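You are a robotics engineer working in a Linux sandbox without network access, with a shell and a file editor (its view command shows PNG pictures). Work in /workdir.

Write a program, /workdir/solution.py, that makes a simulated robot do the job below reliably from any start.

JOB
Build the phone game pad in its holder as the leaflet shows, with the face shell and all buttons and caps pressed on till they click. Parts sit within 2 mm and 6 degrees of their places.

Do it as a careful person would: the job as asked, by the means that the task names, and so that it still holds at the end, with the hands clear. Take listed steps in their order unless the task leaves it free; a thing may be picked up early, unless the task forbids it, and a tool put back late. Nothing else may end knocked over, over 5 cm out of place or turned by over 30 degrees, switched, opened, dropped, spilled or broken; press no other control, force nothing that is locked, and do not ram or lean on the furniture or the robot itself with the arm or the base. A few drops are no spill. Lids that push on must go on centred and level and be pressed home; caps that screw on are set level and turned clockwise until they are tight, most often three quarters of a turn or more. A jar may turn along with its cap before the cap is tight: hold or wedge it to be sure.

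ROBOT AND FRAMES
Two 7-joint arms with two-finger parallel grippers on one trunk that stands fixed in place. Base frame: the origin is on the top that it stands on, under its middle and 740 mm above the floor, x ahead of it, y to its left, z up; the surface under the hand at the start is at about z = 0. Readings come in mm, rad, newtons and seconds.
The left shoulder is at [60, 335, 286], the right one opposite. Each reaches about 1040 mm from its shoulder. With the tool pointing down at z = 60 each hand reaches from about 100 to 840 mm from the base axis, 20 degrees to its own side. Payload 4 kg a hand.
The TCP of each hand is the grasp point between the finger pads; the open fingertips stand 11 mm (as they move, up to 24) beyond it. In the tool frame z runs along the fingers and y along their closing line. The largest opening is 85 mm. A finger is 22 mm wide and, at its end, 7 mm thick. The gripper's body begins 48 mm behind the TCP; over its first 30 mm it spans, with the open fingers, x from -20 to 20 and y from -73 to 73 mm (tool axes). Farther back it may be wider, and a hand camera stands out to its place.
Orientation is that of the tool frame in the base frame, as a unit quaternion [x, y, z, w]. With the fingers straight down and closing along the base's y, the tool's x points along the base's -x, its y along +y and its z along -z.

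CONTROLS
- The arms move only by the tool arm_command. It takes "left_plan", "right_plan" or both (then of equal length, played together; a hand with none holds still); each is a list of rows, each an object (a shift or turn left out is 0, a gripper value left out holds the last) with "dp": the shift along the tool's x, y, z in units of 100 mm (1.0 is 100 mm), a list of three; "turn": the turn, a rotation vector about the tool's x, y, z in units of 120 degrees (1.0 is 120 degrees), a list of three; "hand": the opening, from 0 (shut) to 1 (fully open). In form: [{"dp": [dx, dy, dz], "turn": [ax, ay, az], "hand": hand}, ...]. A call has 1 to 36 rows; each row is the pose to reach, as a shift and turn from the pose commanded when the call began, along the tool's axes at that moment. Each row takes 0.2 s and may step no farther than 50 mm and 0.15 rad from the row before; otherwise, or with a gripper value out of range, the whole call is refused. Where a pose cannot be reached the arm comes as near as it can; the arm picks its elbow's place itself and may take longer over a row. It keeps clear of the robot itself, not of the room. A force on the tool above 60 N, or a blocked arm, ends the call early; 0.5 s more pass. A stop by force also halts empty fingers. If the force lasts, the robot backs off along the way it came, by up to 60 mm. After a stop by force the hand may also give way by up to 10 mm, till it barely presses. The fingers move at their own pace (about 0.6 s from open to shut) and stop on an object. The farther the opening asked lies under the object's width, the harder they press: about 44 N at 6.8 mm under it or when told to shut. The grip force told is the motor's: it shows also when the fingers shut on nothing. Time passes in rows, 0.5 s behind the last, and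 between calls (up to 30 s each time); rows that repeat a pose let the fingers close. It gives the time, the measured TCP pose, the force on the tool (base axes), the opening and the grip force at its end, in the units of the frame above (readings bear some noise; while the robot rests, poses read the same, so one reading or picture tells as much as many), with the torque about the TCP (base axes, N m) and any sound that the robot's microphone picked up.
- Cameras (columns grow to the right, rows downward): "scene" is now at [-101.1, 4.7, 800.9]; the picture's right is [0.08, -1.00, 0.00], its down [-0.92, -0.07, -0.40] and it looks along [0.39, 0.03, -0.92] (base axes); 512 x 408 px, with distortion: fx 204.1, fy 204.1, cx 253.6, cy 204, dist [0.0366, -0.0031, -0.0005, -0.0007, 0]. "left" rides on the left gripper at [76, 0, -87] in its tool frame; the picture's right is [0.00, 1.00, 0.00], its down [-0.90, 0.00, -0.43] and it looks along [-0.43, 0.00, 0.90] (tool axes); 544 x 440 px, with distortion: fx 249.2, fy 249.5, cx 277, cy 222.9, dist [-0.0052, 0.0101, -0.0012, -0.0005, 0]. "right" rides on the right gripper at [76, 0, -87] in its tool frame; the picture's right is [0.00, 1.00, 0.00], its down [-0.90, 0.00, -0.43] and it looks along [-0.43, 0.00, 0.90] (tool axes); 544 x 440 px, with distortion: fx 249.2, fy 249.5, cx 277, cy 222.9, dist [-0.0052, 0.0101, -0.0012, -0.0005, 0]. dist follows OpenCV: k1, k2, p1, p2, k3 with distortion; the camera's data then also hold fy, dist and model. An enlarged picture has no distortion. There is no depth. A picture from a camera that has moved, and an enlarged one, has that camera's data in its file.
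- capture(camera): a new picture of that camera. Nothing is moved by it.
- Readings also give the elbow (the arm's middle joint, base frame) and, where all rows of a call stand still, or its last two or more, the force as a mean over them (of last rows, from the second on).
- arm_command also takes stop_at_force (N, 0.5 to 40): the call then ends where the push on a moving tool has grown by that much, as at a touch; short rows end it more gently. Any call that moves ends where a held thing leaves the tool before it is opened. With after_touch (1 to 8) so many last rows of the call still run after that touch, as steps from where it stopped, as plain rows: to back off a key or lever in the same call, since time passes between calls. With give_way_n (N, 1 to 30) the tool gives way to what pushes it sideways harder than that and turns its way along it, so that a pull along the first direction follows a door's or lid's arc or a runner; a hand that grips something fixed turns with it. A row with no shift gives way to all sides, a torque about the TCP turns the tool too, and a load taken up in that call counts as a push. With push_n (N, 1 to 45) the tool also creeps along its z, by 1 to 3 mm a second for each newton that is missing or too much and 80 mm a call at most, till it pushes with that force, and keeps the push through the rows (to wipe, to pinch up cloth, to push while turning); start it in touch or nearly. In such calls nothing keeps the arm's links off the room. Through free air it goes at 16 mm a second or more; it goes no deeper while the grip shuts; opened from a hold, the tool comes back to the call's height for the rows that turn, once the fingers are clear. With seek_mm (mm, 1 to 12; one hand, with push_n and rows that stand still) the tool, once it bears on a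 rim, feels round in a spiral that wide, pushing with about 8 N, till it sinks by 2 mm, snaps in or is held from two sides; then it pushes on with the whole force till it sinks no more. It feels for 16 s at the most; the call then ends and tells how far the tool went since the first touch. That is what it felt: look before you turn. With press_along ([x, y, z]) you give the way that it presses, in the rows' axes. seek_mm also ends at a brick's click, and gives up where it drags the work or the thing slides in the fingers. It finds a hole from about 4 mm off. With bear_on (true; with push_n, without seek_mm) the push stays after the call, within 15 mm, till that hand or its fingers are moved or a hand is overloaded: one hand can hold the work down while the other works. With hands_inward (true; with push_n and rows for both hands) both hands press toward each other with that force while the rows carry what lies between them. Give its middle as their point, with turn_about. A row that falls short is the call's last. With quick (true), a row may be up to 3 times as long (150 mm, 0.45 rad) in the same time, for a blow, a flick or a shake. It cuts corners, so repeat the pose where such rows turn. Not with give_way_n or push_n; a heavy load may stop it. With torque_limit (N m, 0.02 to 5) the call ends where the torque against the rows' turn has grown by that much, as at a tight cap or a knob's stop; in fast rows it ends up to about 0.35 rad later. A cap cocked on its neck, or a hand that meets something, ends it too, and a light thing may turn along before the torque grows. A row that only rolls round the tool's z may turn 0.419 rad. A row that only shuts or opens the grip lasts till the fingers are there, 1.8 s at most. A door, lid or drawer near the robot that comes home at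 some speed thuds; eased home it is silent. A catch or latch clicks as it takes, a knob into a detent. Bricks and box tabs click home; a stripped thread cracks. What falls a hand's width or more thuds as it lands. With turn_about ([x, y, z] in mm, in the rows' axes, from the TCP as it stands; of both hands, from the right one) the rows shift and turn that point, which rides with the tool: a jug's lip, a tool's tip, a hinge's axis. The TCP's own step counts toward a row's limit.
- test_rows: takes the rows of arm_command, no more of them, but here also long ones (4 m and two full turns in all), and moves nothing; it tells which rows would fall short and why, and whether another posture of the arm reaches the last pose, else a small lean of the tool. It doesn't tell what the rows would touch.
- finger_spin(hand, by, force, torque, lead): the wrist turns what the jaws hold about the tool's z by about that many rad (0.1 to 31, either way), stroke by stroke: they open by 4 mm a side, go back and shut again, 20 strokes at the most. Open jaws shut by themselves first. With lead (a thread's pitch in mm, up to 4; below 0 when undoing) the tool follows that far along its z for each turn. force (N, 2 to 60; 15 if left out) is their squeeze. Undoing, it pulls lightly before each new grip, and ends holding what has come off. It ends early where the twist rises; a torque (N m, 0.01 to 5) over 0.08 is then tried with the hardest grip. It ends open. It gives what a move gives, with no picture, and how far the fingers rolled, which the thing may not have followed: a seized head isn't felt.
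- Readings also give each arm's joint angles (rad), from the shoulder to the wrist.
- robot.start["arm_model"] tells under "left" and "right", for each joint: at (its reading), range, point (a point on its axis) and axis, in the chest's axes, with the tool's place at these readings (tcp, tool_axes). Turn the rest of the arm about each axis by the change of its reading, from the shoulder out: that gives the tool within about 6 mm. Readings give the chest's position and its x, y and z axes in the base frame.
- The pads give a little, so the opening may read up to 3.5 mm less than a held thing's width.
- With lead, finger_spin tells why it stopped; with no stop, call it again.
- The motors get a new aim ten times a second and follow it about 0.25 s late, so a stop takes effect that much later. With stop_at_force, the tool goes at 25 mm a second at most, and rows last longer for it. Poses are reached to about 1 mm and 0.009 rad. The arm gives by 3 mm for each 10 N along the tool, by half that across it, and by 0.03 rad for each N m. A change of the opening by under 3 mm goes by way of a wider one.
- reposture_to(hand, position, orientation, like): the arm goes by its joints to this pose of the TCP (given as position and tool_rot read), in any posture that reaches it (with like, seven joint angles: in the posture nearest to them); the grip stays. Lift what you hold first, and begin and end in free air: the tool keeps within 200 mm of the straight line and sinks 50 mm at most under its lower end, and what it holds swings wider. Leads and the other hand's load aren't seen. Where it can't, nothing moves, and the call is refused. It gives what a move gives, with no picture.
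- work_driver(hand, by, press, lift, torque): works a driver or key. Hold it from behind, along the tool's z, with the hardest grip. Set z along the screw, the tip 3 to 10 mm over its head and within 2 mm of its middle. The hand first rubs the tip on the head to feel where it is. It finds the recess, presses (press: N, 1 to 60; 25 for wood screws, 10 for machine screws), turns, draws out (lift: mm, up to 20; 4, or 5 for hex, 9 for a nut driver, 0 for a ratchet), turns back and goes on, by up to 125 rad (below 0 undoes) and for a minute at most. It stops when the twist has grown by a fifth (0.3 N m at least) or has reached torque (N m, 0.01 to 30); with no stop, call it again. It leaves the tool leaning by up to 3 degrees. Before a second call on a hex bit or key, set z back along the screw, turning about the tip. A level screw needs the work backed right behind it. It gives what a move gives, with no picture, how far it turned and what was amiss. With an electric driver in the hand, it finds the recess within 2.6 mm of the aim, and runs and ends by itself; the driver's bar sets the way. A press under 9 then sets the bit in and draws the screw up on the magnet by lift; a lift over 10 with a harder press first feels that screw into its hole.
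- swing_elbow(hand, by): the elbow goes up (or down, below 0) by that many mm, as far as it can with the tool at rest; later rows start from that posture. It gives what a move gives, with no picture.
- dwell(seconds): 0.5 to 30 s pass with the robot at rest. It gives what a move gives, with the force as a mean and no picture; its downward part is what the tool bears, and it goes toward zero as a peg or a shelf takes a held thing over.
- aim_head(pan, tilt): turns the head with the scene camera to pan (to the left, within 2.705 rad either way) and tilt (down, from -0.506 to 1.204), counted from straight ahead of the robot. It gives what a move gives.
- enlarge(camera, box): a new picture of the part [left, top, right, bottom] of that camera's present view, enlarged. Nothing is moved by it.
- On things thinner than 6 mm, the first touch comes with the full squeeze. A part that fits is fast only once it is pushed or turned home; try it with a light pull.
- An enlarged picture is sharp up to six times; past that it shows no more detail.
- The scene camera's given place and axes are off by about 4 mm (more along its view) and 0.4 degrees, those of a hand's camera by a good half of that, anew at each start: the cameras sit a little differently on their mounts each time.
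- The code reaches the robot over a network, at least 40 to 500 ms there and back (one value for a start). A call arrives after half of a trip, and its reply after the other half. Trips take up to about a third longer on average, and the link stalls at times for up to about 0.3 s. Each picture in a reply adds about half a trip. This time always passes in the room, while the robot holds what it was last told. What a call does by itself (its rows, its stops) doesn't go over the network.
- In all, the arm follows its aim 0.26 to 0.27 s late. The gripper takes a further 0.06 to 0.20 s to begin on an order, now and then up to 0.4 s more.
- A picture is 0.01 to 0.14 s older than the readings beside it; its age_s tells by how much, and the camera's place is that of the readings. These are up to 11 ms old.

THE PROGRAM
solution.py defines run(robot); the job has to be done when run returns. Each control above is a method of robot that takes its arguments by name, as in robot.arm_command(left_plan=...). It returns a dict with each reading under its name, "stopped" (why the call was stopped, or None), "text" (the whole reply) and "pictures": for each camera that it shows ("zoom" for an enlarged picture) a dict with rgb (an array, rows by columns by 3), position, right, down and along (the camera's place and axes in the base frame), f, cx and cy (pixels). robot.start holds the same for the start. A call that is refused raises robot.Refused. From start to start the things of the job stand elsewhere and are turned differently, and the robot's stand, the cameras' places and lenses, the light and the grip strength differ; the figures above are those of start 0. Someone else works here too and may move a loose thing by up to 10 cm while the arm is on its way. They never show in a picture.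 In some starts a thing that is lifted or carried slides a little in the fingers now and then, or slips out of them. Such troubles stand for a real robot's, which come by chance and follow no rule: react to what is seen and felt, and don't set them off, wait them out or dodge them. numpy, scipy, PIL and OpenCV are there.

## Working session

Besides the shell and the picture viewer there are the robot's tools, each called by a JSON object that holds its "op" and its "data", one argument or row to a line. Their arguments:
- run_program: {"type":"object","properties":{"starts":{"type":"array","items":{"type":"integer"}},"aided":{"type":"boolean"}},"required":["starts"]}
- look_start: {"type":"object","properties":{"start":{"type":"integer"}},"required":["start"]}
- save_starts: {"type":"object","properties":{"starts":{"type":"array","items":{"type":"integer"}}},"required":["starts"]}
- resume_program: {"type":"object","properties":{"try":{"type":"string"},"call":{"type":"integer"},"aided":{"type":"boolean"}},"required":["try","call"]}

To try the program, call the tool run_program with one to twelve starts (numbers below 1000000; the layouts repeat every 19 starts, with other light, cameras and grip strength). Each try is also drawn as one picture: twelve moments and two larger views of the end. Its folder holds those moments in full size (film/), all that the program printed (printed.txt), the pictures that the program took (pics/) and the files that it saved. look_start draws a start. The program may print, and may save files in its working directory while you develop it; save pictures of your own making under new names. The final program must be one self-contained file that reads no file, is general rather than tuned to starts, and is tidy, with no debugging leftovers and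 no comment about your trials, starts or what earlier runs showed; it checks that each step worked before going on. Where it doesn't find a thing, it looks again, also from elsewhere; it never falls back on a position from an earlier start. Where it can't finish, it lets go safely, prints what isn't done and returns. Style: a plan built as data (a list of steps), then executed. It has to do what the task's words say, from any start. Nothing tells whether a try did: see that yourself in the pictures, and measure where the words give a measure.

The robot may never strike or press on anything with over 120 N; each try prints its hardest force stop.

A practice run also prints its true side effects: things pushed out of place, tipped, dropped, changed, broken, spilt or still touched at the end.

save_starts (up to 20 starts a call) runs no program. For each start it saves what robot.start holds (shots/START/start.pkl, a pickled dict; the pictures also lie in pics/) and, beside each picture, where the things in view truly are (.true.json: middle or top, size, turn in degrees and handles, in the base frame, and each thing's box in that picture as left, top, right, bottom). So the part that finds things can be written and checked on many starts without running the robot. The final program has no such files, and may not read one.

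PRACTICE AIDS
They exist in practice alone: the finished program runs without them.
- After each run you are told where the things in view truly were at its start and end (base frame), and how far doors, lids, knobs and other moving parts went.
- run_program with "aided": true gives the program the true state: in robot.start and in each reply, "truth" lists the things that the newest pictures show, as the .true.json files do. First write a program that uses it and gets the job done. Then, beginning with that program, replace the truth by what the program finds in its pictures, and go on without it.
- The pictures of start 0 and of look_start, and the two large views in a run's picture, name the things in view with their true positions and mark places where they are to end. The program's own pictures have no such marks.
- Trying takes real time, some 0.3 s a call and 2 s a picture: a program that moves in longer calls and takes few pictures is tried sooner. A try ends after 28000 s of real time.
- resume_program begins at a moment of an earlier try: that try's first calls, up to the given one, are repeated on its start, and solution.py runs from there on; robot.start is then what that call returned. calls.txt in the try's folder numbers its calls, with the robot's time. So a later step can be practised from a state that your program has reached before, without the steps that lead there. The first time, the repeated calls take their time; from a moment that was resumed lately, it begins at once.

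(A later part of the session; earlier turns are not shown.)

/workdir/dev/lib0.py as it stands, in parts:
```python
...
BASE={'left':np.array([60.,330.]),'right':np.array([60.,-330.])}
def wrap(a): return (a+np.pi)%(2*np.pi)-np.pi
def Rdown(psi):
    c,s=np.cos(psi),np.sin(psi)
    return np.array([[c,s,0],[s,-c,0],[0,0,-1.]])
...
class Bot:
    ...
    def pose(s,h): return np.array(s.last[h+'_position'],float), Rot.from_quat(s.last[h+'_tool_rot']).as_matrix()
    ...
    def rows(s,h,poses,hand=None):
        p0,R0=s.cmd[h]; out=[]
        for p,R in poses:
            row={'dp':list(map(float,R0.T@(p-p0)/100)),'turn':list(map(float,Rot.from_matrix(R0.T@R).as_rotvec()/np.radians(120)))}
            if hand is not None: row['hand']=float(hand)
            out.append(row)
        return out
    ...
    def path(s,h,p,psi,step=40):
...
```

View /workdir/tmp/a.png

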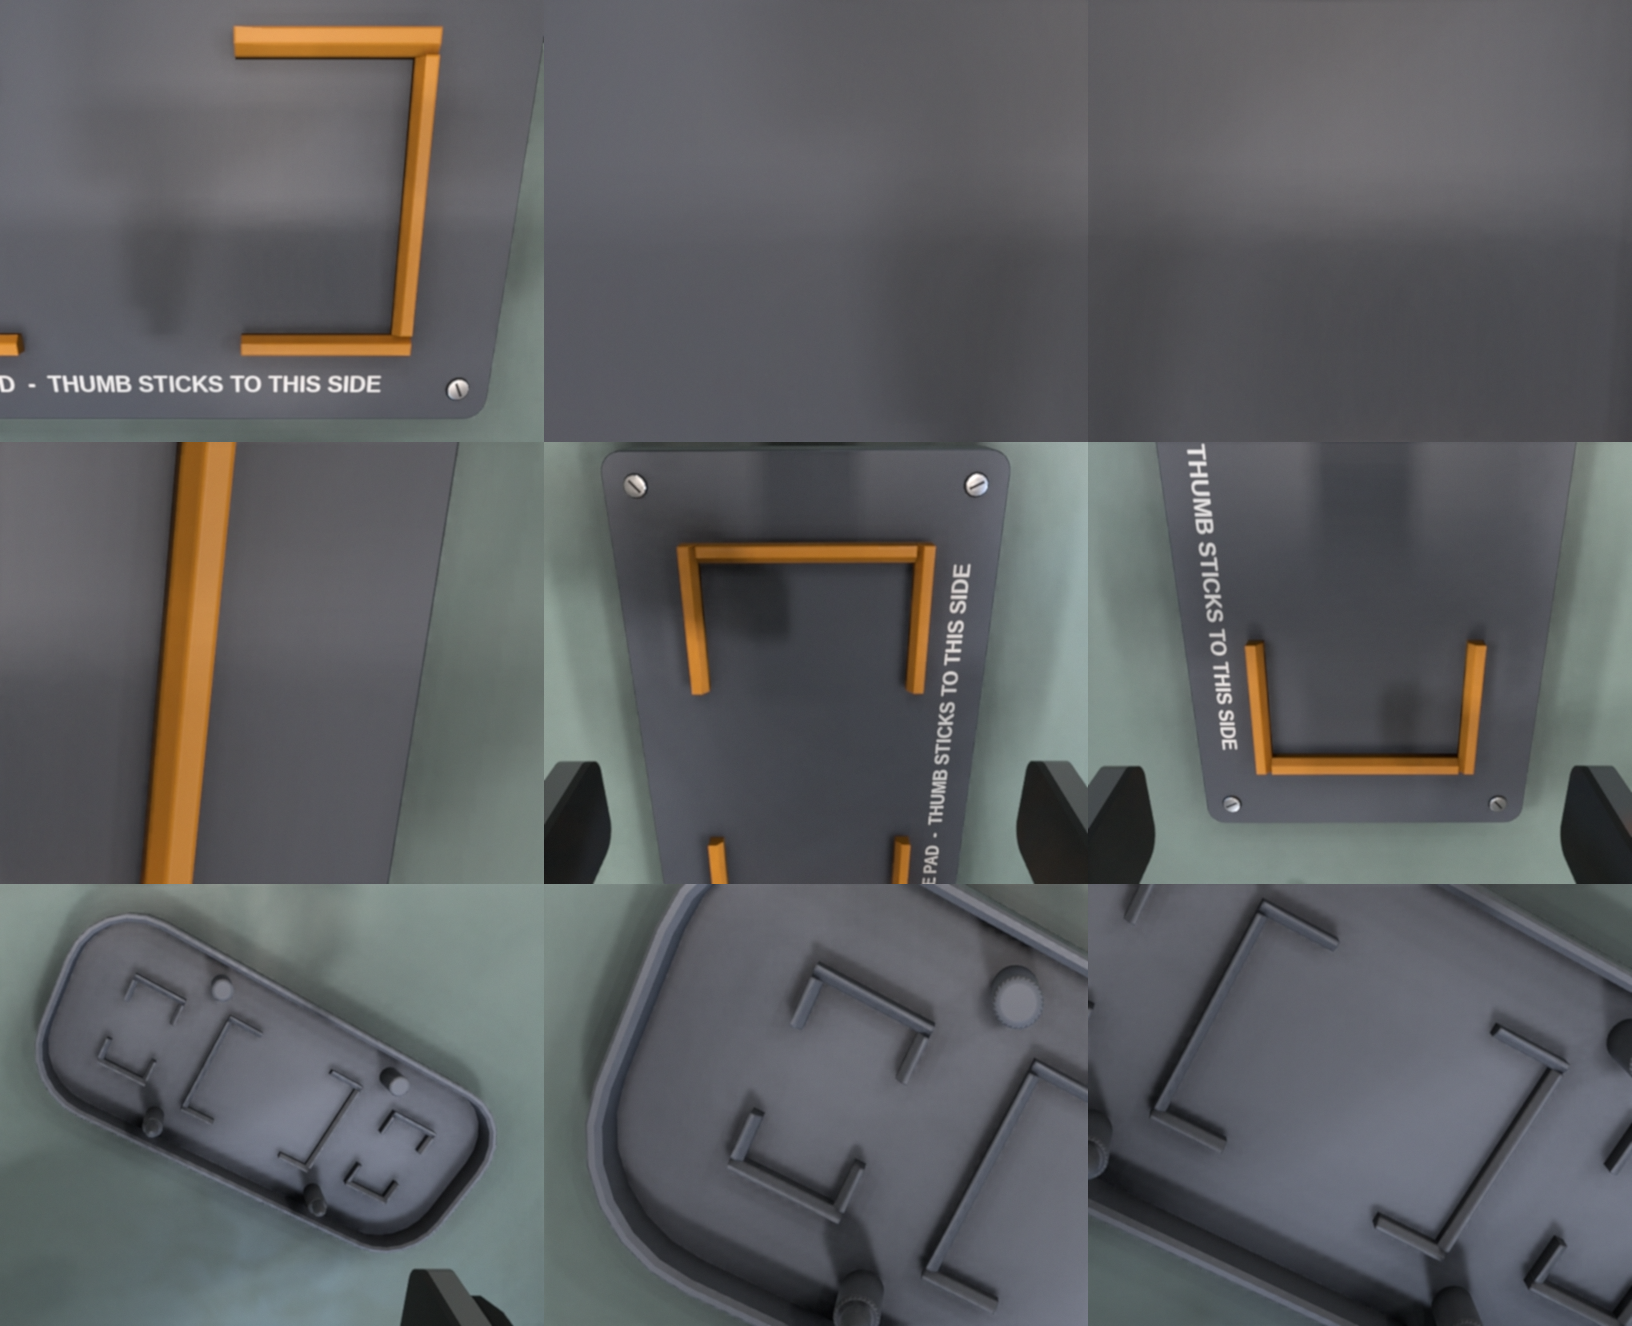

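View /workdir/runs/004_start0/film.png

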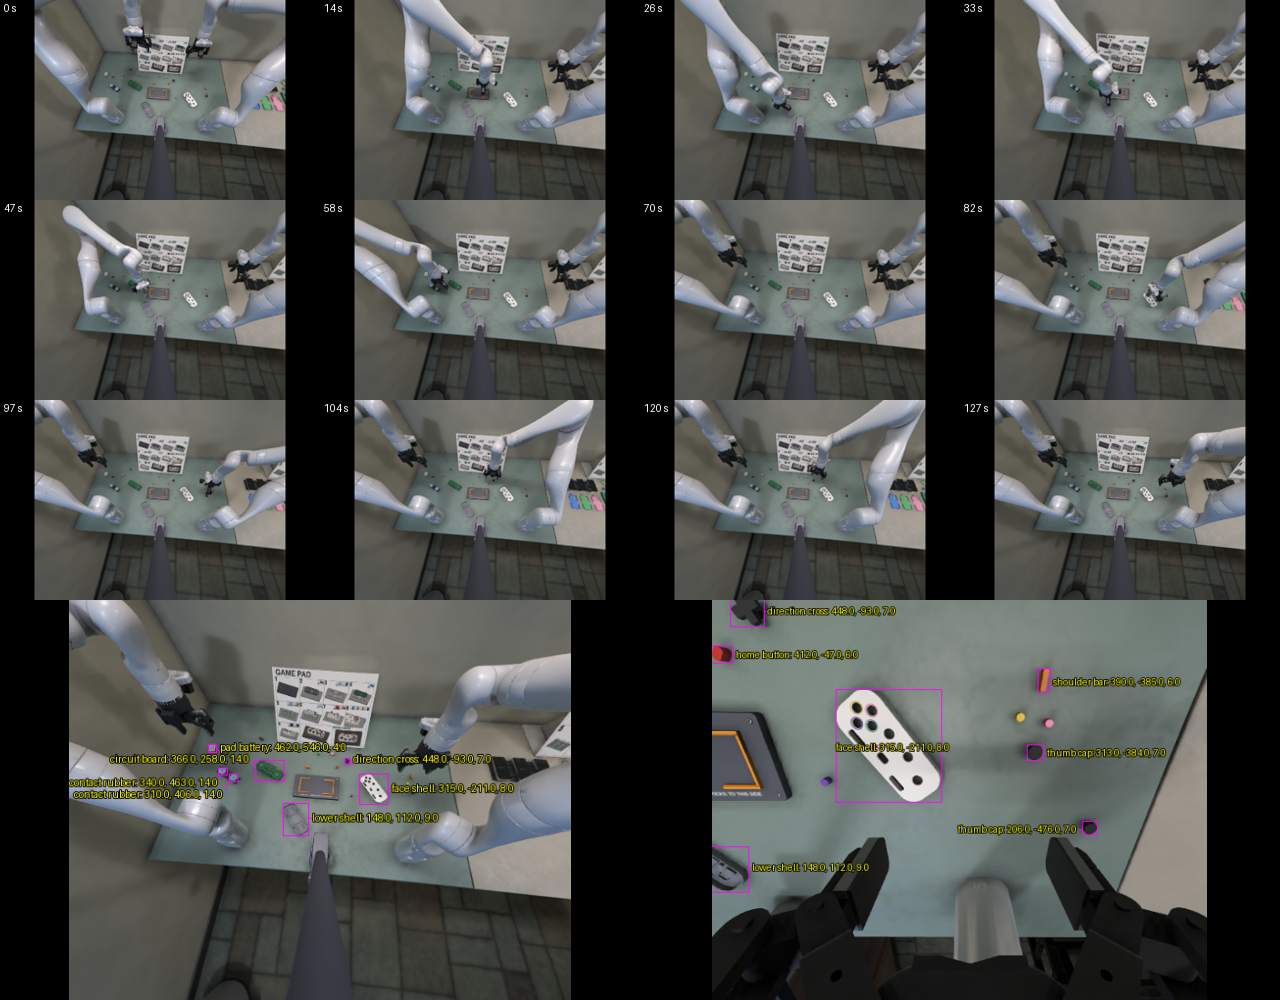

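View /workdir/tmp/b.png

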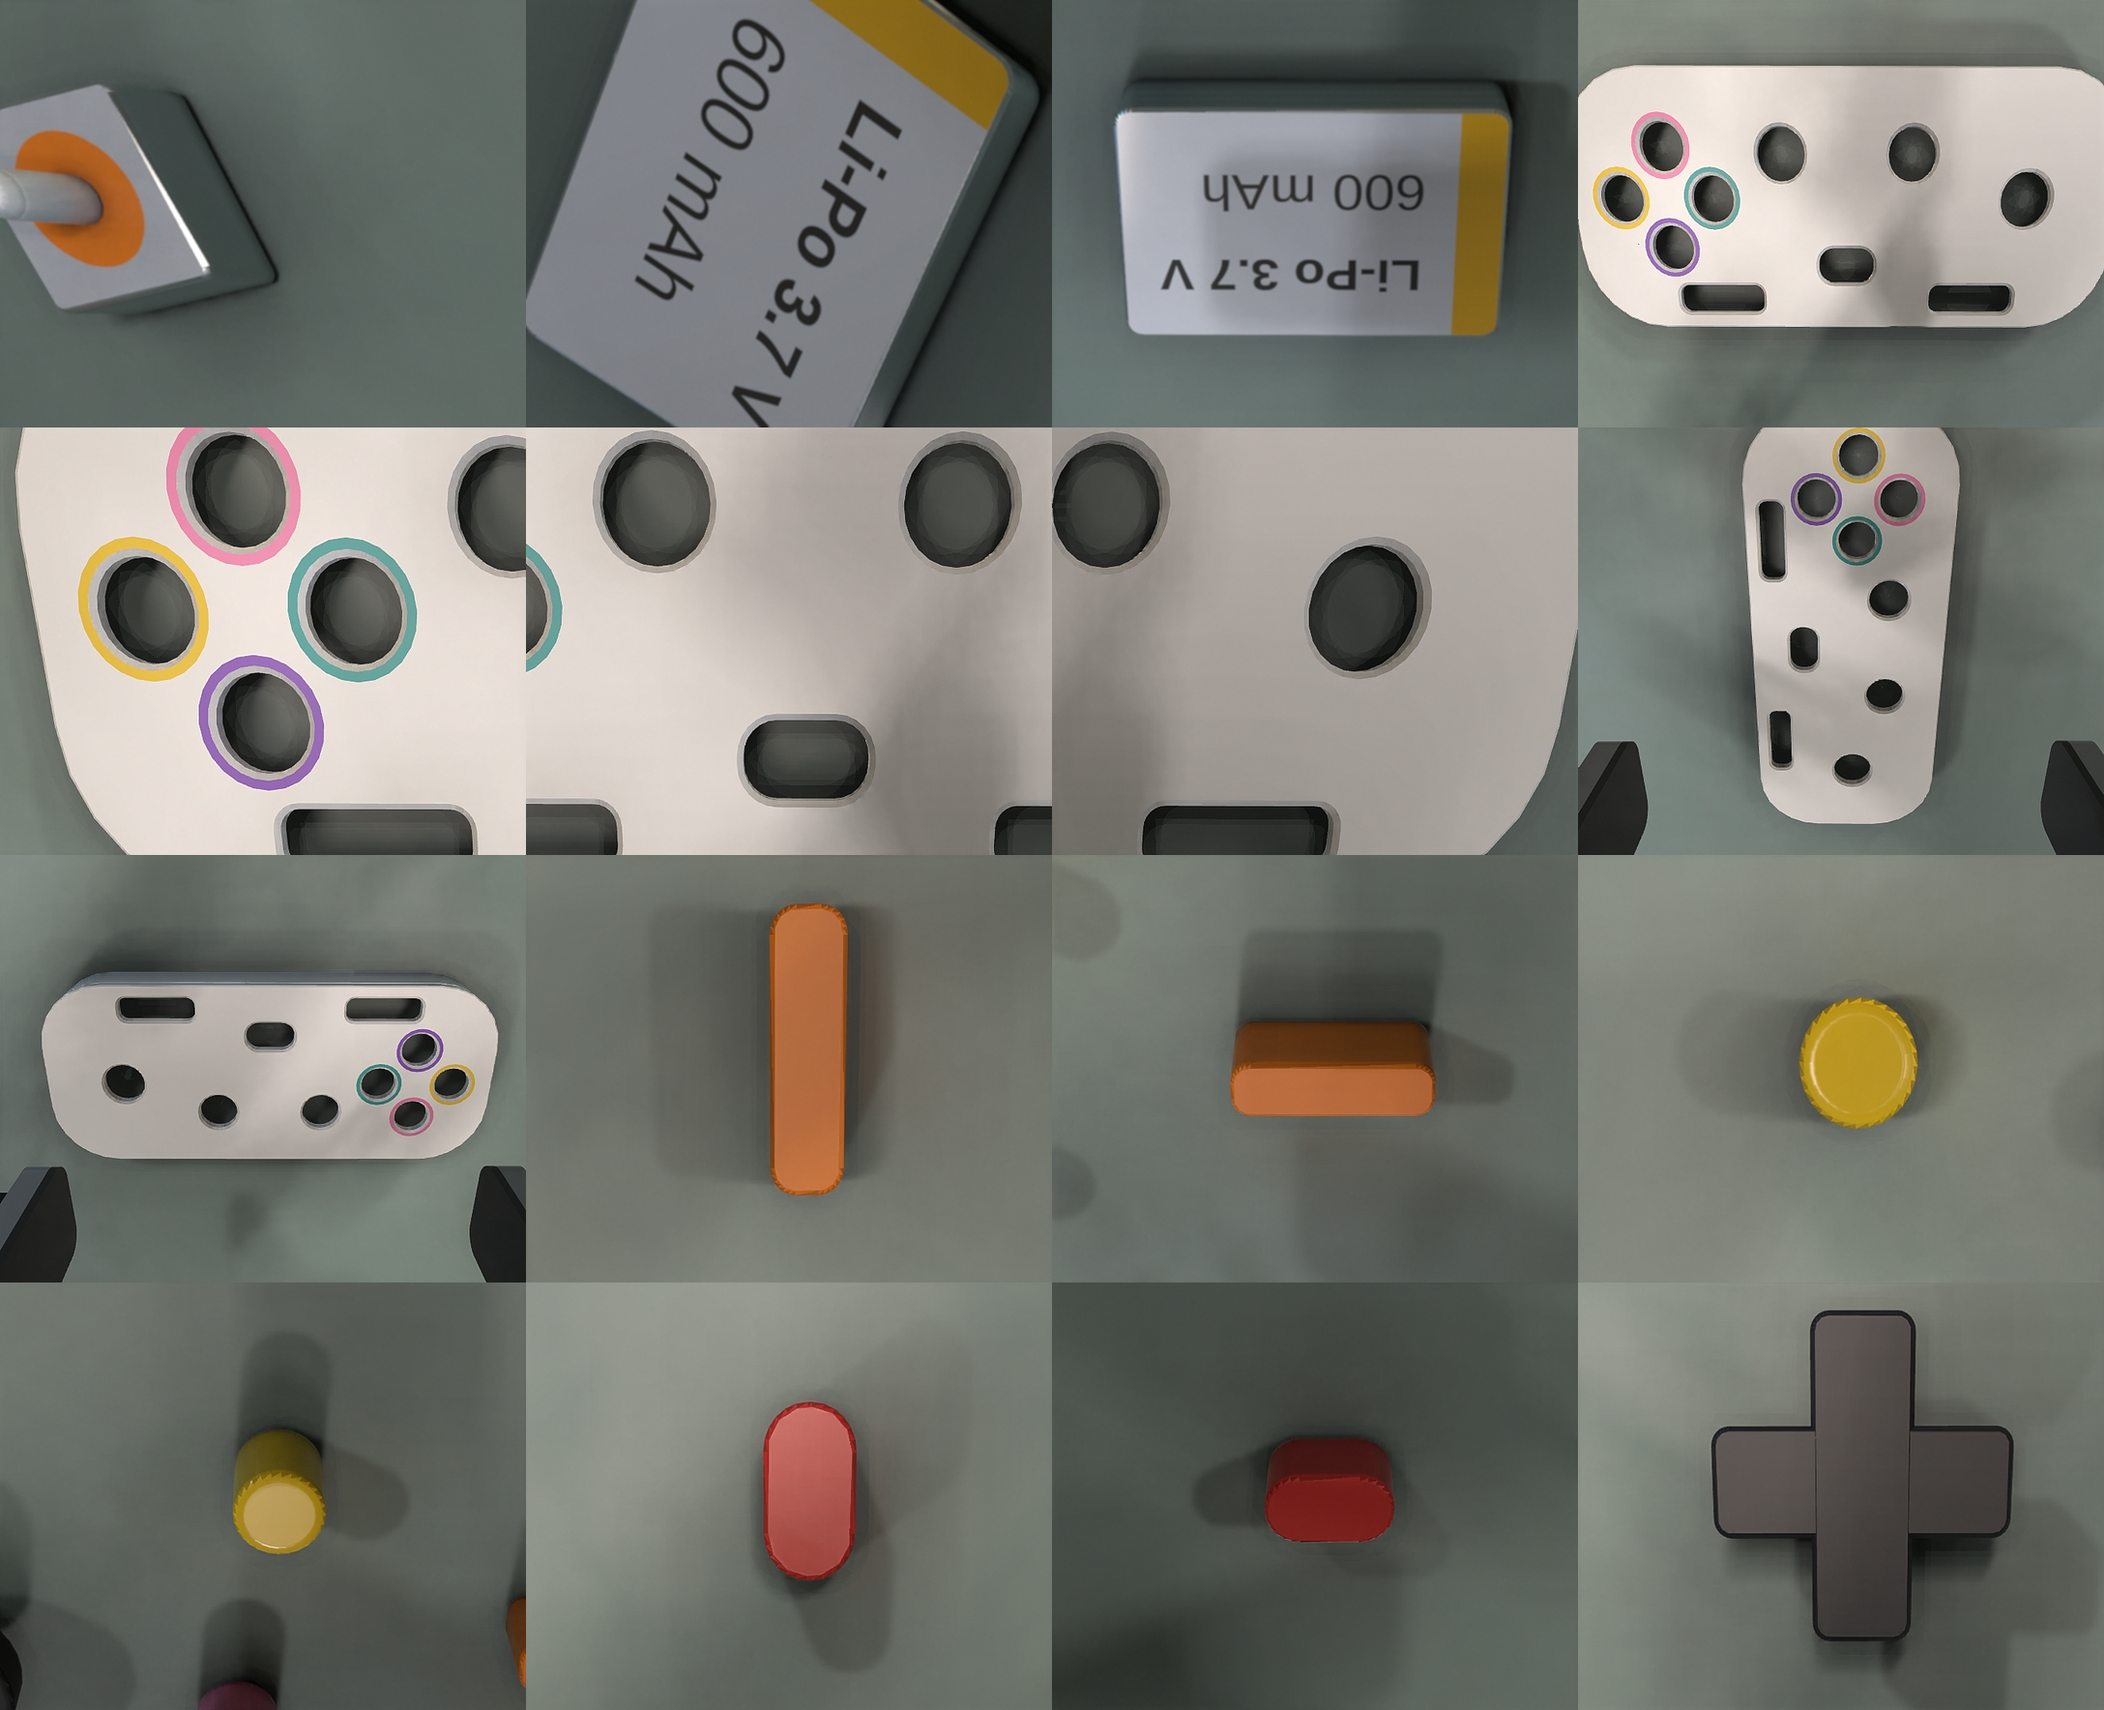

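```bash
cd /workdir
cat > dev/kin.py <<'EOF'
class Kin:
    def __init__(s,model,chest):
        s.at=np.array(model['at']); s.rng=np.array(model['range'])
        s.pt=np.array(model['point'])+chest; s.ax=np.array(model['axis']); s.ax/=np.linalg.norm(s.ax,axis=1)[:,None]
        s.tcp=np.array(model['tcp'])+chest; s.R0=np.array(model['tool_axes']).T
    def fk(s,q):
        R=np.eye(3); t=np.zeros(3); P=[];A=[]
        for i in range(7):
            P.append(R@s.pt[i]+t); A.append(R@s.ax[i])
            Ri=Rot.from_rotvec(s.ax[i]*(q[i]-s.at[i])).as_matrix()
            t=t+R@(s.pt[i]-Ri@s.pt[i]); R=R@Ri
        return R@s.tcp+t,R@s.R0,np.array(P),np.array(A)
    def ik(s,p,Rt,q0,q3=0.):
        q=np.array(q0,float)
        for it in range(60):
            t,R,P,A=s.fk(q)
            e=np.r_[(p-t)/300,Rot.from_matrix(Rt@R.T).as_rotvec(),q3-q[2]]
            J=np.vstack([np.cross(A,t-P).T/300,A.T,np.eye(7)[2]])
            dq=np.linalg.solve(J.T@J+1e-4*np.eye(7),J.T@e)
            q+=dq/max(1,np.abs(dq).max()/.4)
            if np.abs(e).max()<1e-4: break
        q[6]=wrap(q[6])
        return q
EOF
cat > dev/e2.py <<'EOF'
def run(robot):
    b=Bot(robot)
    K={h:Kin(robot.start['arm_model'][h],np.array(robot.start['chest position'])) for h in BASE}
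    def rep(h,p,psi,show=False):
        p=np.array(p,float); R=Rdown(np.radians(psi))
        d=p[:2]-BASE[h]; a=np.arctan2(d[1],d[0]); sg=-1 if h=='left' else 1
        q=K[h].ik(p,R,[sg*a,.5,0,1.9,0,.7,sg*wrap(np.radians(psi)-a)])
        t0=b.last['clock']
        try: r=robot.reposture_to(hand=h,position=list(p),orientation=list(Rot.from_matrix(R).as_quat()),like=list(q))
        except robot.Refused as e: print('refused',p,psi,np.round(q,2),e); return
        b.last=r; b.cmd[h]=(p,R)
        if show: print(r['text'])
        P,Rm=b.pose(h)
        print(h,p,psi,'dt %.1f'%(r['clock']-t0),'like',np.round(q,2),'got',np.round(r[h+'_joint angles'],2),'err',np.round(P-p,1),'fk err',np.round(K[h].fk(r[h+'_joint angles'])[0]-P,1),r['stopped'])
    rep('right',[300,-560,250],0,True)
    rep('left',[300,100,150],0)
    rep('left',[300,30,100],-90)
    rep('left',[300,30,100],90)
    r=robot.dwell(seconds=2); b.last=r; print(b.pose('left')[0])
    for d in ([0.5,0,0],[0.5,0,0],[0.5,0,0],[-0.5,0,0],[-0.5,0,0],[-0.5,0,0],[0,.3,0],[0,.3,0],[0,-.3,0],[0,-.3,0],[0,0,-1],[0,0,-1],[0,0,1],[0,0,1],[0,0,-20],[0,0,20]):
        p,R=b.cmd['left']; b.run('left',[(p+d,R)]); print(d,np.round(b.pose('left')[0]-p-d,2),b.last['left_ft_force'],b.last['clock'])
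    rep('left',[148,112,90],-54)
    rep('left',[120,16,60],-100)
    rep('left',[340,463,60],0)
    rep('left',[300,661,60],50)
    rep('left',[340,330,60],0)
    p,R=b.cmd['left']
    r=b.run('left',[(p+[-20*k,0,0],R) for k in range(1,6)]); print(r['text']); print(r.keys())
    r=robot.test_rows(left_plan=[{'dp':[-1,0,0]},{'dp':[1,0,0]}]); print(r)
    r=robot.aim_head(pan=0,tilt=1.2); print(r['text'],r['pictures'].keys())
EOF
cat dev/lib0.py dev/kin.py dev/e2.py > solution.py
```

```text
(no output)
```

{"op": "run_program", "data": {
  "starts": [0]
}}

```text
start 0: the program ran to its end; ended at 69 s after 29 calls; force stops 1, the hardest at 60 N; side effects: none; picture: runs/005_start0/film.png
truly, at the start (base frame, mm): lower shell middle [148.0, 112.0, 9.0], turned -144.0 degrees; pad battery middle [462.0, 546.0, 4.0], turned -172.0 degrees; circuit board middle [366.0, 258.0, 14.0], turned -119.0 degrees; rumble motor middle [541.0, 331.0, 5.0], turned -36.0 degrees; stick module middle [484.0, -21.0, 8.0], turned -55.0 degrees; contact rubber middle [340.0, 463.0, 14.0], turned -118.0 degrees; rumble motor middle [438.0, 478.0, 5.0], turned -131.0 degrees; stick module middle [469.0, 392.0, 8.0], turned -26.0 degrees; contact rubber middle [310.0, 406.0, 14.0], turned -118.0 degrees; face shell middle [265.0, -238.0, 8.0], turned 34.0 degrees; shoulder bar middle [399.0, 89.0, 6.0], turned 78.0 degrees; shoulder bar middle [390.0, -385.0, 6.0], turned -3.0 degrees; direction cross middle [448.0, -93.0, 7.0], turned -157.0 degrees; home button middle [412.0, -47.0, 6.0], turned 139.0 degrees; play button middle [273.0, -118.0, 6.0], turned 44.0 degrees; play button middle [353.0, -363.0, 6.0], turned -5.0 degrees
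truly, at the end (base frame, mm): lower shell middle [148.0, 112.0, 9.0], turned -144.0 degrees; pad battery middle [462.0, 546.0, 4.0], turned -172.0 degrees; circuit board middle [366.0, 258.0, 14.0], turned -119.0 degrees; rumble motor middle [541.0, 331.0, 5.0], turned -36.0 degrees; stick module middle [484.0, -21.0, 8.0], turned -55.0 degrees; contact rubber middle [340.0, 463.0, 14.0], turned -118.0 degrees; rumble motor middle [438.0, 478.0, 5.0], turned -131.0 degrees; stick module middle [469.0, 392.0, 8.0], turned -26.0 degrees; contact rubber middle [310.0, 406.0, 14.0], turned -118.0 degrees; face shell middle [265.0, -238.0, 8.0], turned 34.0 degrees; shoulder bar middle [399.0, 89.0, 6.0], turned 78.0 degrees; thumb cap middle [313.0, -384.0, 7.0], turned -179.0 degrees; shoulder bar middle [390.0, -385.0, 6.0], turned -3.0 degrees; thumb cap middle [206.0, -476.0, 7.0], turned -129.0 degrees; direction cross middle [448.0, -93.0, 7.0], turned -157.0 degrees; home button middle [412.0, -47.0, 6.0], turned 139.0 degrees

left_joint angles: [-0.129, 0.389, -0.157, 2.534, 0.272, 0.229, -0.283]
left_elbow: [214.0, 355.9, 675.4]
left hand out of reach, approached as far as the arm can: row 3 (row 3: joint 4 at its end (1 is at the shoulder); short by 5.0 mm and 0.0 rad)
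right_position: [299.9, -560.2, 249.7]
right_tool_rot: [1.0, 0.0, 0.001, 0.001]
right_ft_force: [-0.4, 0.0, -0.5]
right_wrist_torque: [-0.02, -0.04, -0.03]
right_grip_width: 85.3
right_finger_force: 0.1
right_joint angles: [-0.822, 0.127, -0.059, 1.92, 0.009, 1.093, 0.759]
right_elbow: [92.6, -369.8, 702.8]
left joints allow a turn about the tool's z of: [4.538, -3.142]
chest position: [0.1, 0.0, 285.7]
chest axes: [[1.0, 0.0, 0.0], [0.0, 1.0, 0.0], [0.0, 0.0, 1.0]]
head pan, tilt: [0.08, 1.164]
stops so far: 1, the hardest at 60 N
dict_keys(['stopped', 'text', 'clock', 'left_position', 'left_tool_rot', 'left_ft_force', 'left_wrist_torque', 'left_grip_width', 'left_finger_force', 'left_joint angles', 'left_elbow', 'left hand out of reach, approached as far as the arm can', 'right_position', 'right_tool_rot', 'right_ft_force', 'right_wrist_torque', 'right_grip_width', 'right_finger_force', 'right_joint angles', 'right_elbow', "left joints allow a turn about the tool's z of", 'chest position', 'chest axes', 'head pan, tilt', 'stops so far', 'pictures'])
{'stopped': None, 'text': 'left hand would fall short: row 1, 2 (row 1: joint 4 at its end (1 is at the shoulder); short by 99.0 mm and 0.0 rad; another posture of the arm reaches the last pose)', 'left hand would fall short': 'row 1, 2 (row 1: joint 4 at its end (1 is at the shoulder); short by 99.0 mm and 0.0 rad; another posture of the arm reaches the last pose)', 'pictures': {}}
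clock: 69.0
left_position: [286.4, 329.9, 60.1]
left_tool_rot: [1.0, 0.001, 0.001, 0.0]
left_ft_force: [0.1, 0.7, 0.9]
left_wrist_torque: [0.01, 0.01, -0.02]
left_grip_width: 85.3
left_finger_force: 0.0
left_joint angles: [-0.129, 0.391, -0.157, 2.532, 0.269, 0.23, -0.279]
left_elbow: [214.0, 355.9, 675.4]
right_position: [299.9, -560.2, 249.7]
right_tool_rot: [1.0, 0.0, 0.001, 0.001]
right_ft_force: [-0.5, -0.1, -0.1]
right_wrist_torque: [0.0, 0.01, -0.02]
right_grip_width: 85.3
right_finger_force: 0.1
right_joint angles: [-0.822, 0.127, -0.059, 1.92, 0.009, 1.093, 0.759]
right_elbow: [90.0, -373.1, 702.8]
chest position: [0.1, 0.0, 285.7]
chest axes: [[1.0, 0.0, 0.0], [0.0, 1.0, 0.0], [0.0, 0.0, 1.0]]
head pan, tilt: [0.002, 1.197]
stops so far: 1, the hardest at 60 N dict_keys([])
```

```bash
cd /workdir; cut -c1-330 runs/005_start0/printed.txt | grep -v -E '^(right_|chest|left_(tool|wrist|grip|finger))'
```

```text
clock: 5.7
left_position: [429.6, 164.0, 333.7]
left_ft_force: [0.2, 0.0, -0.7]
left_joint angles: [-0.08, 0.295, -0.679, 1.492, 0.185, 1.419, 2.536]
left_elbow: [177.2, 344.9, 693.2]
head pan, tilt: [0.08, 1.164]
right [ 300. -560.  250.] 0 dt 5.7 like [-0.77  0.13  0.    1.92  0.    1.1   0.77] got [-0.82  0.13 -0.06  1.92  0.01  1.09  0.76] err [-0.3 -0.3 -0.1] fk err [-0.  -0.2 -0.2] None
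left [300. 100. 150.] 0 dt 10.4 like [ 0.76  0.28  0.    2.11  0.    0.75 -0.76] got [ 0.73  0.29 -0.03  2.1   0.01  0.75 -0.77] err [ 0.2 -0.3  0.3] fk err [ 0.6  0.1 -0.1] None
left [300.  30. 100.] -90 dt 4.9 like [0.89 0.48 0.   2.01 0.   0.65 0.68] got [ 0.87  0.48 -0.03  2.01  0.03  0.65  0.64] err [-0.2  0.1 -0.2] fk err [-0.5  0.2 -0.2] None
left [300.  30. 100.] 90 dt 9.7 like [ 0.89  0.48  0.    2.01  0.    0.65 -2.46] got [ 0.91  0.48  0.03  2.01 -0.02  0.65 -2.44] err [0.3 0.3 0.2] fk err [ 0.2 -0.6  0. ] None
[300.3  30.3 100.2]
[0.5, 0, 0] [-0.2  0.3  0.2] [-0.5, -1.0, 0.2] 34.1
[0.5, 0, 0] [-0.7  0.3  0.2] [0.4, 0.3, 0.5] 35.0
[0.5, 0, 0] [-0.1  0.1  0.1] [-0.5, 0.4, -0.3] 35.8
[-0.5, 0, 0] [0.3 0.1 0. ] [0.6, 0.4, 0.4] 36.6
[-0.5, 0, 0] [-0.2  0.2  0. ] [0.4, 0.0, -0.2] 37.5
[-0.5, 0, 0] [0.4 0.2 0. ] [-0.3, 0.0, -0.4] 38.3
[0, 0.3, 0] [ 0.4 -0.1  0. ] [-0.2, -0.4, -0.4] 39.1
[0, 0.3, 0] [ 0.4 -0.4  0. ] [-0.5, 0.8, -0.9] 40.0
[0, -0.3, 0] [ 0.4 -0.1  0. ] [-0.4, -0.4, 0.9] 40.8
[0, -0.3, 0] [0.4 0.2 0. ] [0.0, -0.1, 0.4] 41.6
[0, 0, -1] [ 0.2  0.3 -0.2] [0.1, 0.1, -0.1] 42.4
[0, 0, -1] [-0.6  0.9 -0.4] [0.2, 0.1, 0.1] 43.3
[0, 0, 1] [-0.7  0.9 -0.1] [-1.0, 0.1, -0.8] 44.1
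[0, 0, 1] [-0.5  0.7 -0.1] [0.2, -0.6, 0.1] 44.9
[0, 0, -20] [ 0.   1.3 -1.4] [1.2, -0.1, 0.0] 45.8
[0, 0, 20] [ 0.9  0.9 -0.5] [-0.2, 1.1, 0.1] 46.6
left [148. 112.  90.] -54 dt 7.1 like [ 1.18  0.28  0.    2.47 -0.    0.39 -0.24] got [ 1.16  0.28 -0.03  2.47  0.03  0.39 -0.27] err [ 0.4 -0.1  0.4] fk err [ 0.3 -0.5 -0. ] None
left [120.  16.  60.] -100 dt 2.6 like [ 1.38  0.48  0.    2.25 -0.    0.41  0.37] got [ 1.37  0.49 -0.01  2.25  0.02  0.41  0.35] err [-0.2 -0.2 -0.4] fk err [ 0.4 -0.3 -0.1] None
left [340. 463.  60.] 0 dt 5.5 like [-0.45  0.47  0.    2.28 -0.    0.39  0.45] got [-0.43  0.47  0.02  2.28 -0.03  0.39  0.48] err [-0.5 -0.3 -0.3] fk err [ 0.2 -0.1  0.2] None
left [300. 661.  60.] 50 dt 1.7 like [-0.95  0.6   0.    1.97 -0.    0.58  0.07] got [-0.73  0.55  0.01  2.1   0.    0.5   0.21] err [ 33.3 -81.8  -0.3] fk err [0.5 0.4 0.2] stopped (left hand): the force on the tool passed its limit at 60 N (the readings are from after the stop); the commanded pose is now the measured one
left [340. 330.  60.] 0 dt 2.6 like [-0.    0.44  0.    2.38 -0.    0.33  0.01] got [-0.    0.44 -0.    2.38  0.01  0.33 -0.01] err [ 0.1 -0.2 -0.5] fk err [-0.4  0.2  0.1] None
clock: 67.8
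left_position: [286.3, 330.0, 60.2]
left_ft_force: [-0.9, 0.1, 0.0]
left_joint angles: [-0.129, 0.389, -0.157, 2.534, 0.272, 0.229, -0.283]
left_elbow: [214.0, 355.9, 675.4]
left hand out of reach, approached as far as the arm can: row 3 (row 3: joint 4 at its end (1 is at the shoulder); short by 5.0 mm and 0.0 rad)
left joints allow a turn about the tool's z of: [4.538, -3.142]
head pan, tilt: [0.08, 1.164]
stops so far: 1, the hardest at 60 N
dict_keys(['stopped', 'text', 'clock', 'left_position', 'left_tool_rot', 'left_ft_force', 'left_wrist_torque', 'left_grip_width', 'left_finger_force', 'left_joint angles', 'left_elbow', 'left hand out of reach, approached as far as the arm can', 'right_position', 'right_tool_rot', 'right_ft_force', 'right_wrist_torque', 'right_g
{'stopped': None, 'text': 'left hand would fall short: row 1, 2 (row 1: joint 4 at its end (1 is at the shoulder); short by 99.0 mm and 0.0 rad; another posture of the arm reaches the last pose)', 'left hand would fall short': 'row 1, 2 (row 1: joint 4 at its end (1 is at the shoulder); short by 99.0 mm and 0.0 rad; another post
clock: 69.0
left_position: [286.4, 329.9, 60.1]
left_ft_force: [0.1, 0.7, 0.9]
left_joint angles: [-0.129, 0.391, -0.157, 2.532, 0.269, 0.23, -0.279]
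left_elbow: [214.0, 355.9, 675.4]
head pan, tilt: [0.002, 1.197]
stops so far: 1, the hardest at 60 N dict_keys([])
```

```bash
cd /workdir
cat > dev/e3.py <<'EOF'
def run(robot):
    b=Bot(robot)
    K={h:Kin(robot.start['arm_model'][h],np.array(robot.start['chest position'])) for h in BASE}
    pl={}
    for h in BASE:
        p,R=b.cmd[h]; t=np.array([380,290*np.sign(BASE[h][1]),450.])
        pl[h+'_plan']=b.rows(h,[(p+(t-p)*k/12,R) for k in range(1,13)])
    r=robot.arm_command(**pl); print(r['text'])
    robot.aim_head(pan=0,tilt=1.1)
    out={'tiles':[],'truth':{}}
    def keep(r):
        for t in r.get('truth',[]): out['truth'][t['name'],tuple(t['centre'])]=t
    for c in ('left','right','scene'):
        r=robot.capture(camera=c); out[c]=r['pictures'][c]; keep(r)
    pic=out['scene']
    def pr(P):
        v=np.array([pic['right'],pic['down'],pic['along']])@(np.array(P,float)-pic['position'])
        x=v[:2]/v[2]; r2=x@x; x=x*(1+pic['dist'][0]*r2+pic['dist'][1]*r2*r2)
        return pic['f']*x+[pic['cx'],pic['cy']]
    for x in (60,330,620):
        for y in (-560,-280,0,280,560):
            u,v=pr([x,y,0]); w=pic['f']*(0.46 if x<300 else 0.42 if x<500 else .38); hh=w*.8
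            r=robot.enlarge(camera='scene',box=[int(u-w/2),int(v-hh/2),int(u+w/2),int(v+hh/2)])
            out['tiles'].append(r['pictures']['zoom']); keep(r)
    print(len(out['truth']))
    pickle.dump(out,open('survey.pkl','wb'))
EOF
cat dev/lib0.py dev/kin.py dev/e3.py > solution.py
```

```text
(no output)
```

{"op": "run_program", "data": {
  "starts": [16],
  "aided": true
}}

```text
start 16: the program ran to its end; ended at 13 s after 20 calls; force stops 0; side effects: none; picture: runs/006_start16/film.png
truly, at the start (base frame, mm): lower shell middle [395.0, 248.0, 9.0], turned 58.0 degrees; pad battery middle [300.0, 661.0, 4.0], turned 159.0 degrees; circuit board middle [374.0, 435.0, 14.0], turned -78.0 degrees; rumble motor middle [215.0, 395.0, 5.0], turned 131.0 degrees; stick module middle [273.0, 591.0, 8.0], turned 40.0 degrees; contact rubber middle [387.0, 633.0, 14.0], turned -85.0 degrees; rumble motor middle [572.0, 451.0, 5.0], turned 32.0 degrees; stick module middle [16.0, 479.0, 8.0], turned 151.0 degrees; contact rubber middle [393.0, 569.0, 14.0], turned -85.0 degrees; face shell middle [26.0, 136.0, 8.0], turned 71.0 degrees; shoulder bar middle [520.0, -78.0, 6.0], turned 98.0 degrees; thumb cap middle [303.0, 5.0, 7.0], turned 5.0 degrees; shoulder bar middle [68.0, -63.0, 6.0], turned -87.0 degrees; thumb cap middle [251.0, -267.0, 7.0], turned -173.0 degrees; direction cross middle [232.0, -115.0, 7.0], turned 102.0 degrees; home button middle [334.0, 60.0, 6.0], turned -44.0 degrees
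truly, at the end (base frame, mm): lower shell middle [395.0, 248.0, 9.0], turned 58.0 degrees; pad battery middle [300.0, 661.0, 4.0], turned 159.0 degrees; circuit board middle [374.0, 435.0, 14.0], turned -78.0 degrees; rumble motor middle [215.0, 395.0, 5.0], turned 131.0 degrees; stick module middle [273.0, 591.0, 8.0], turned 40.0 degrees; contact rubber middle [387.0, 633.0, 14.0], turned -85.0 degrees; rumble motor middle [572.0, 451.0, 5.0], turned 32.0 degrees; stick module middle [16.0, 479.0, 8.0], turned 151.0 degrees; contact rubber middle [393.0, 569.0, 14.0], turned -85.0 degrees; face shell middle [26.0, 136.0, 8.0], turned 71.0 degrees; shoulder bar middle [520.0, -78.0, 6.0], turned 98.0 degrees; thumb cap middle [303.0, 5.0, 7.0], turned 5.0 degrees; thumb cap middle [251.0, -267.0, 7.0], turned -173.0 degrees; direction cross middle [232.0, -115.0, 7.0], turned 102.0 degrees; home button middle [334.0, 60.0, 6.0], turned -44.0 degrees; play button middle [320.0, -46.0, 6.0], turned -48.0 degrees
clock: 5.4
left_position: [379.9, 289.7, 449.6]
left_tool_rot: [0.0, 1.0, 0.001, 0.0]
left_ft_force: [-0.3, 0.5, -0.1]
left_wrist_torque: [0.02, -0.03, 0.0]
left_grip_width: 85.2
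left_finger_force: 0.0
left_joint angles: [1.358, 0.438, 1.953, 1.4, -0.426, 1.885, -2.649]
left_elbow: [113.9, 156.0, 663.1]
right_position: [378.8, -290.2, 450.6]
right_tool_rot: [0.0, 1.0, 0.001, 0.0]
right_ft_force: [-0.1, 0.8, -0.3]
right_wrist_torque: [0.03, 0.02, 0.02]
right_grip_width: 85.4
right_finger_force: 0.0
right_joint angles: [0.309, 0.021, 0.197, 1.379, -0.007, 1.74, 3.03]
right_elbow: [71.2, -332.8, 706.6]
left joints allow a turn about the tool's z of: [6.283, -0.698]
right joints allow a turn about the tool's z of: [5.934, 0.0]
chest position: [-0.0, -0.0, 286.0]
chest axes: [[1.0, -0.0001, 0.0], [0.0001, 1.0, 0.0], [0.0, 0.0, 1.0]]
head pan, tilt: [0.445, 1.159]
17
```

```bash
cd /workdir; cat > dev/vis0.py <<'EOF'
import numpy as np, cv2, pickle
def proj(pic,P):
    v=(np.asarray(P,float)-pic['position'])@np.array([pic['right'],pic['down'],pic['along']]).T
    x=v[...,:2]/v[...,2:]
    if 'dist' in pic:
        r2=(x*x).sum(-1,keepdims=True); x=x*(1+pic['dist'][0]*r2+pic['dist'][1]*r2*r2)
    return pic['f']*x+[pic['cx'],pic['cy']]
def ortho(pic,c,yaw,w,h,res,z):
    # image right = yaw direction, image up = yaw+90
    u,v=np.meshgrid((np.arange(int(w/res))+.5)*res-w/2,h/2-(np.arange(int(h/res))+.5)*res)
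    cs,sn=np.cos(yaw),np.sin(yaw)
    P=np.stack([c[0]+cs*u-sn*v,c[1]+sn*u+cs*v,np.full_like(u,z)],-1)
    m=proj(pic,P).astype(np.float32)
    H,W=pic['rgb'].shape[:2]
    ok=(m[...,0]>=0)&(m[...,0]<=W-1)&(m[...,1]>=0)&(m[...,1]<=H-1)
    return cv2.remap(pic['rgb'],m[...,0],m[...,1],cv2.INTER_LINEAR),ok
def mosaic(d,res=1.0):
    im,ok=ortho(d['scene'],(400,0),-np.pi/2,1700,1100,res,0)
    for t in d['tiles']:
        a,k=ortho(t,(400,0),-np.pi/2,1700,1100,res,0); im[k]=a[k]
    return im
EOF
python3 - <<'EOF'
import sys; sys.path.insert(0,'dev')
from vis0 import *
d=pickle.load(open('runs/006_start16/survey.pkl','rb'))
cv2.imwrite('tmp/a.png',mosaic(d)[...,::-1]); print(len(d['truth']), [round(t['f']) for t in d['tiles']])
EOF
```

```text
17 [1125, 1120, 1122, 1120, 1126, 1233, 1227, 1211, 1211, 1219, 1373, 1352, 1347, 1352, 1353]
```

View /workdir/tmp/a.png

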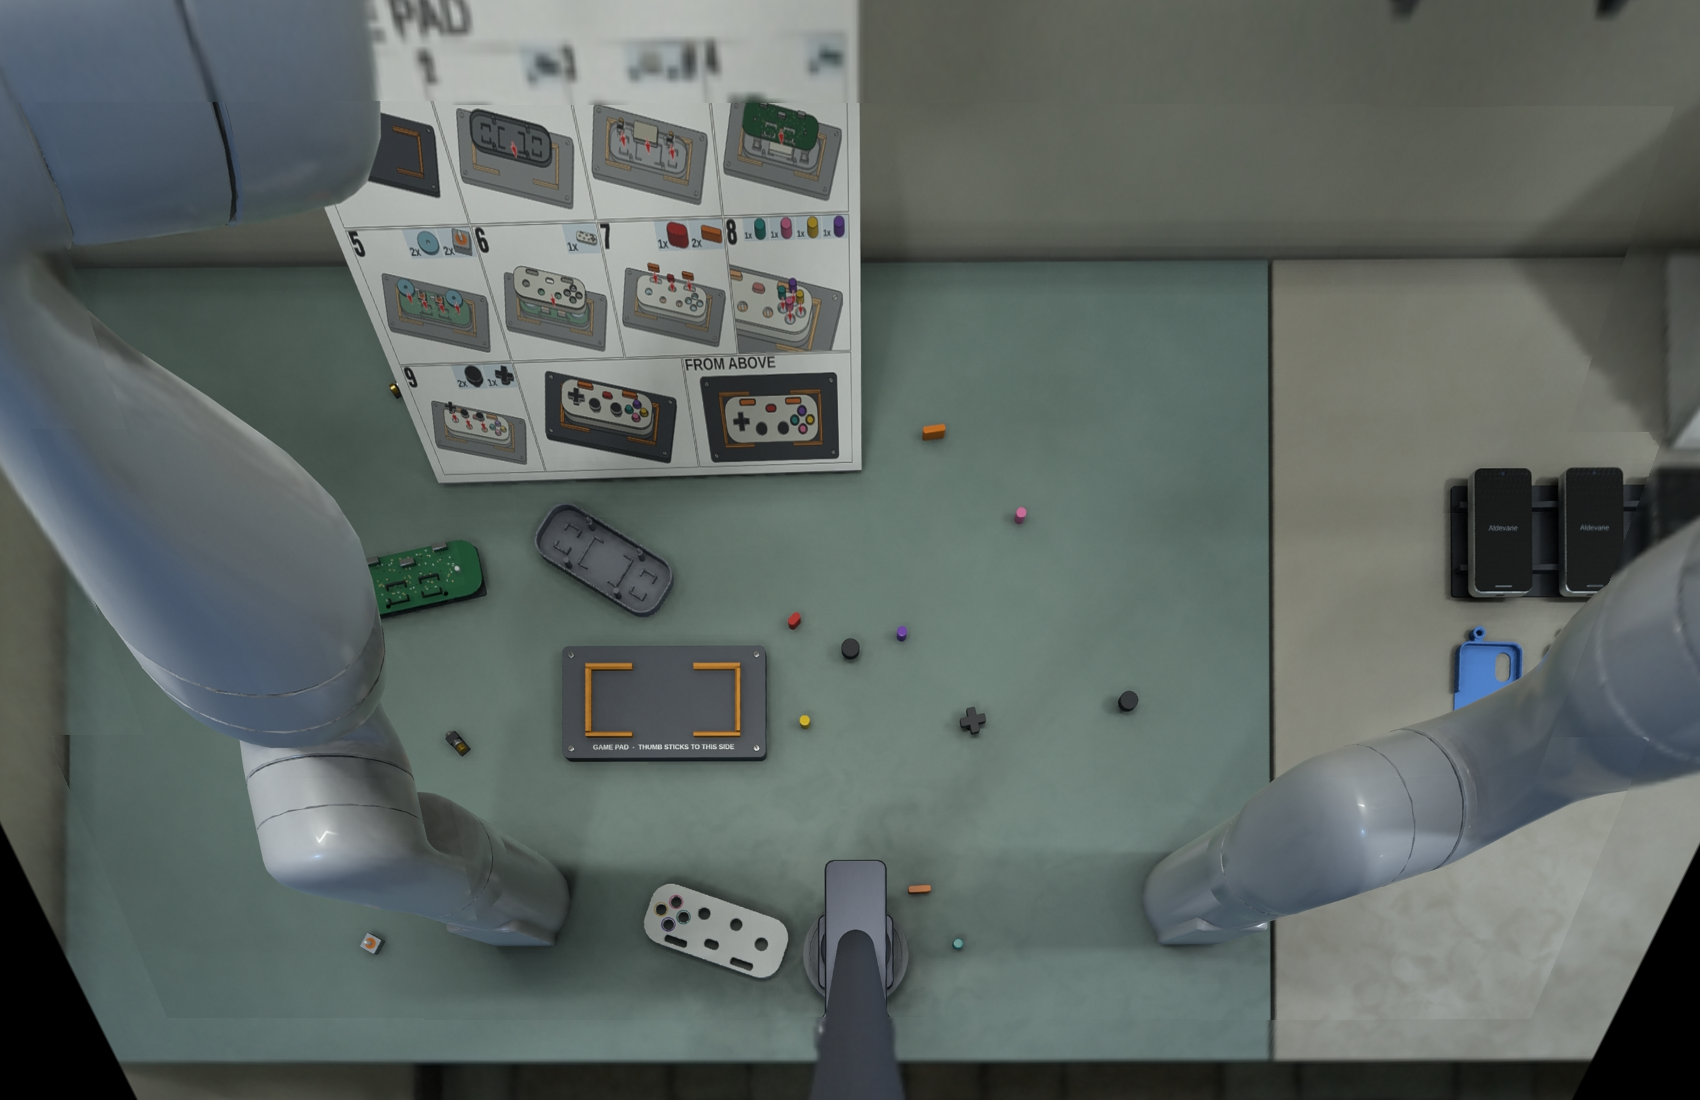

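```bash
cd /workdir; python3 - <<'EOF'
s=open('dev/e3.py').read()
a=s.index("    pl={}"); e=s.index("    robot.aim_head")
s=s[:a]+'''    for h,p,psi in (('left',[330,260,430],-15),('right',[330,-330,430],0)):
        p=np.array(p,float); R=Rdown(np.radians(psi))
        d=p[:2]-BASE[h]; a=np.arctan2(d[1],d[0]); sg=-1 if h=='left' else 1
        q=K[h].ik(p,R,[sg*a,.1,0,1.5,0,1.5,sg*wrap(np.radians(psi)-a)])
        r=robot.reposture_to(hand=h,position=list(p),orientation=list(Rot.from_matrix(R).as_quat()),like=list(q))
        if r['stopped']: print(r['stopped'])
'''+s[e:]
s=s.replace("    print(len(out['truth']))","""    out['hand']=[]
    for h in BASE:
        for box in ([60,0,280,178],[264,0,484,178],[60,150,280,328],[264,150,484,328]):
            r=robot.enlarge(camera=h,box=box); out['hand'].append(r['pictures']['zoom']); keep(r)
    print(len(out['truth']))""")
open('dev/e3.py','w').write(s)
EOF
cat dev/lib0.py dev/kin.py dev/e3.py > solution.py
```

```text
(no output)
```

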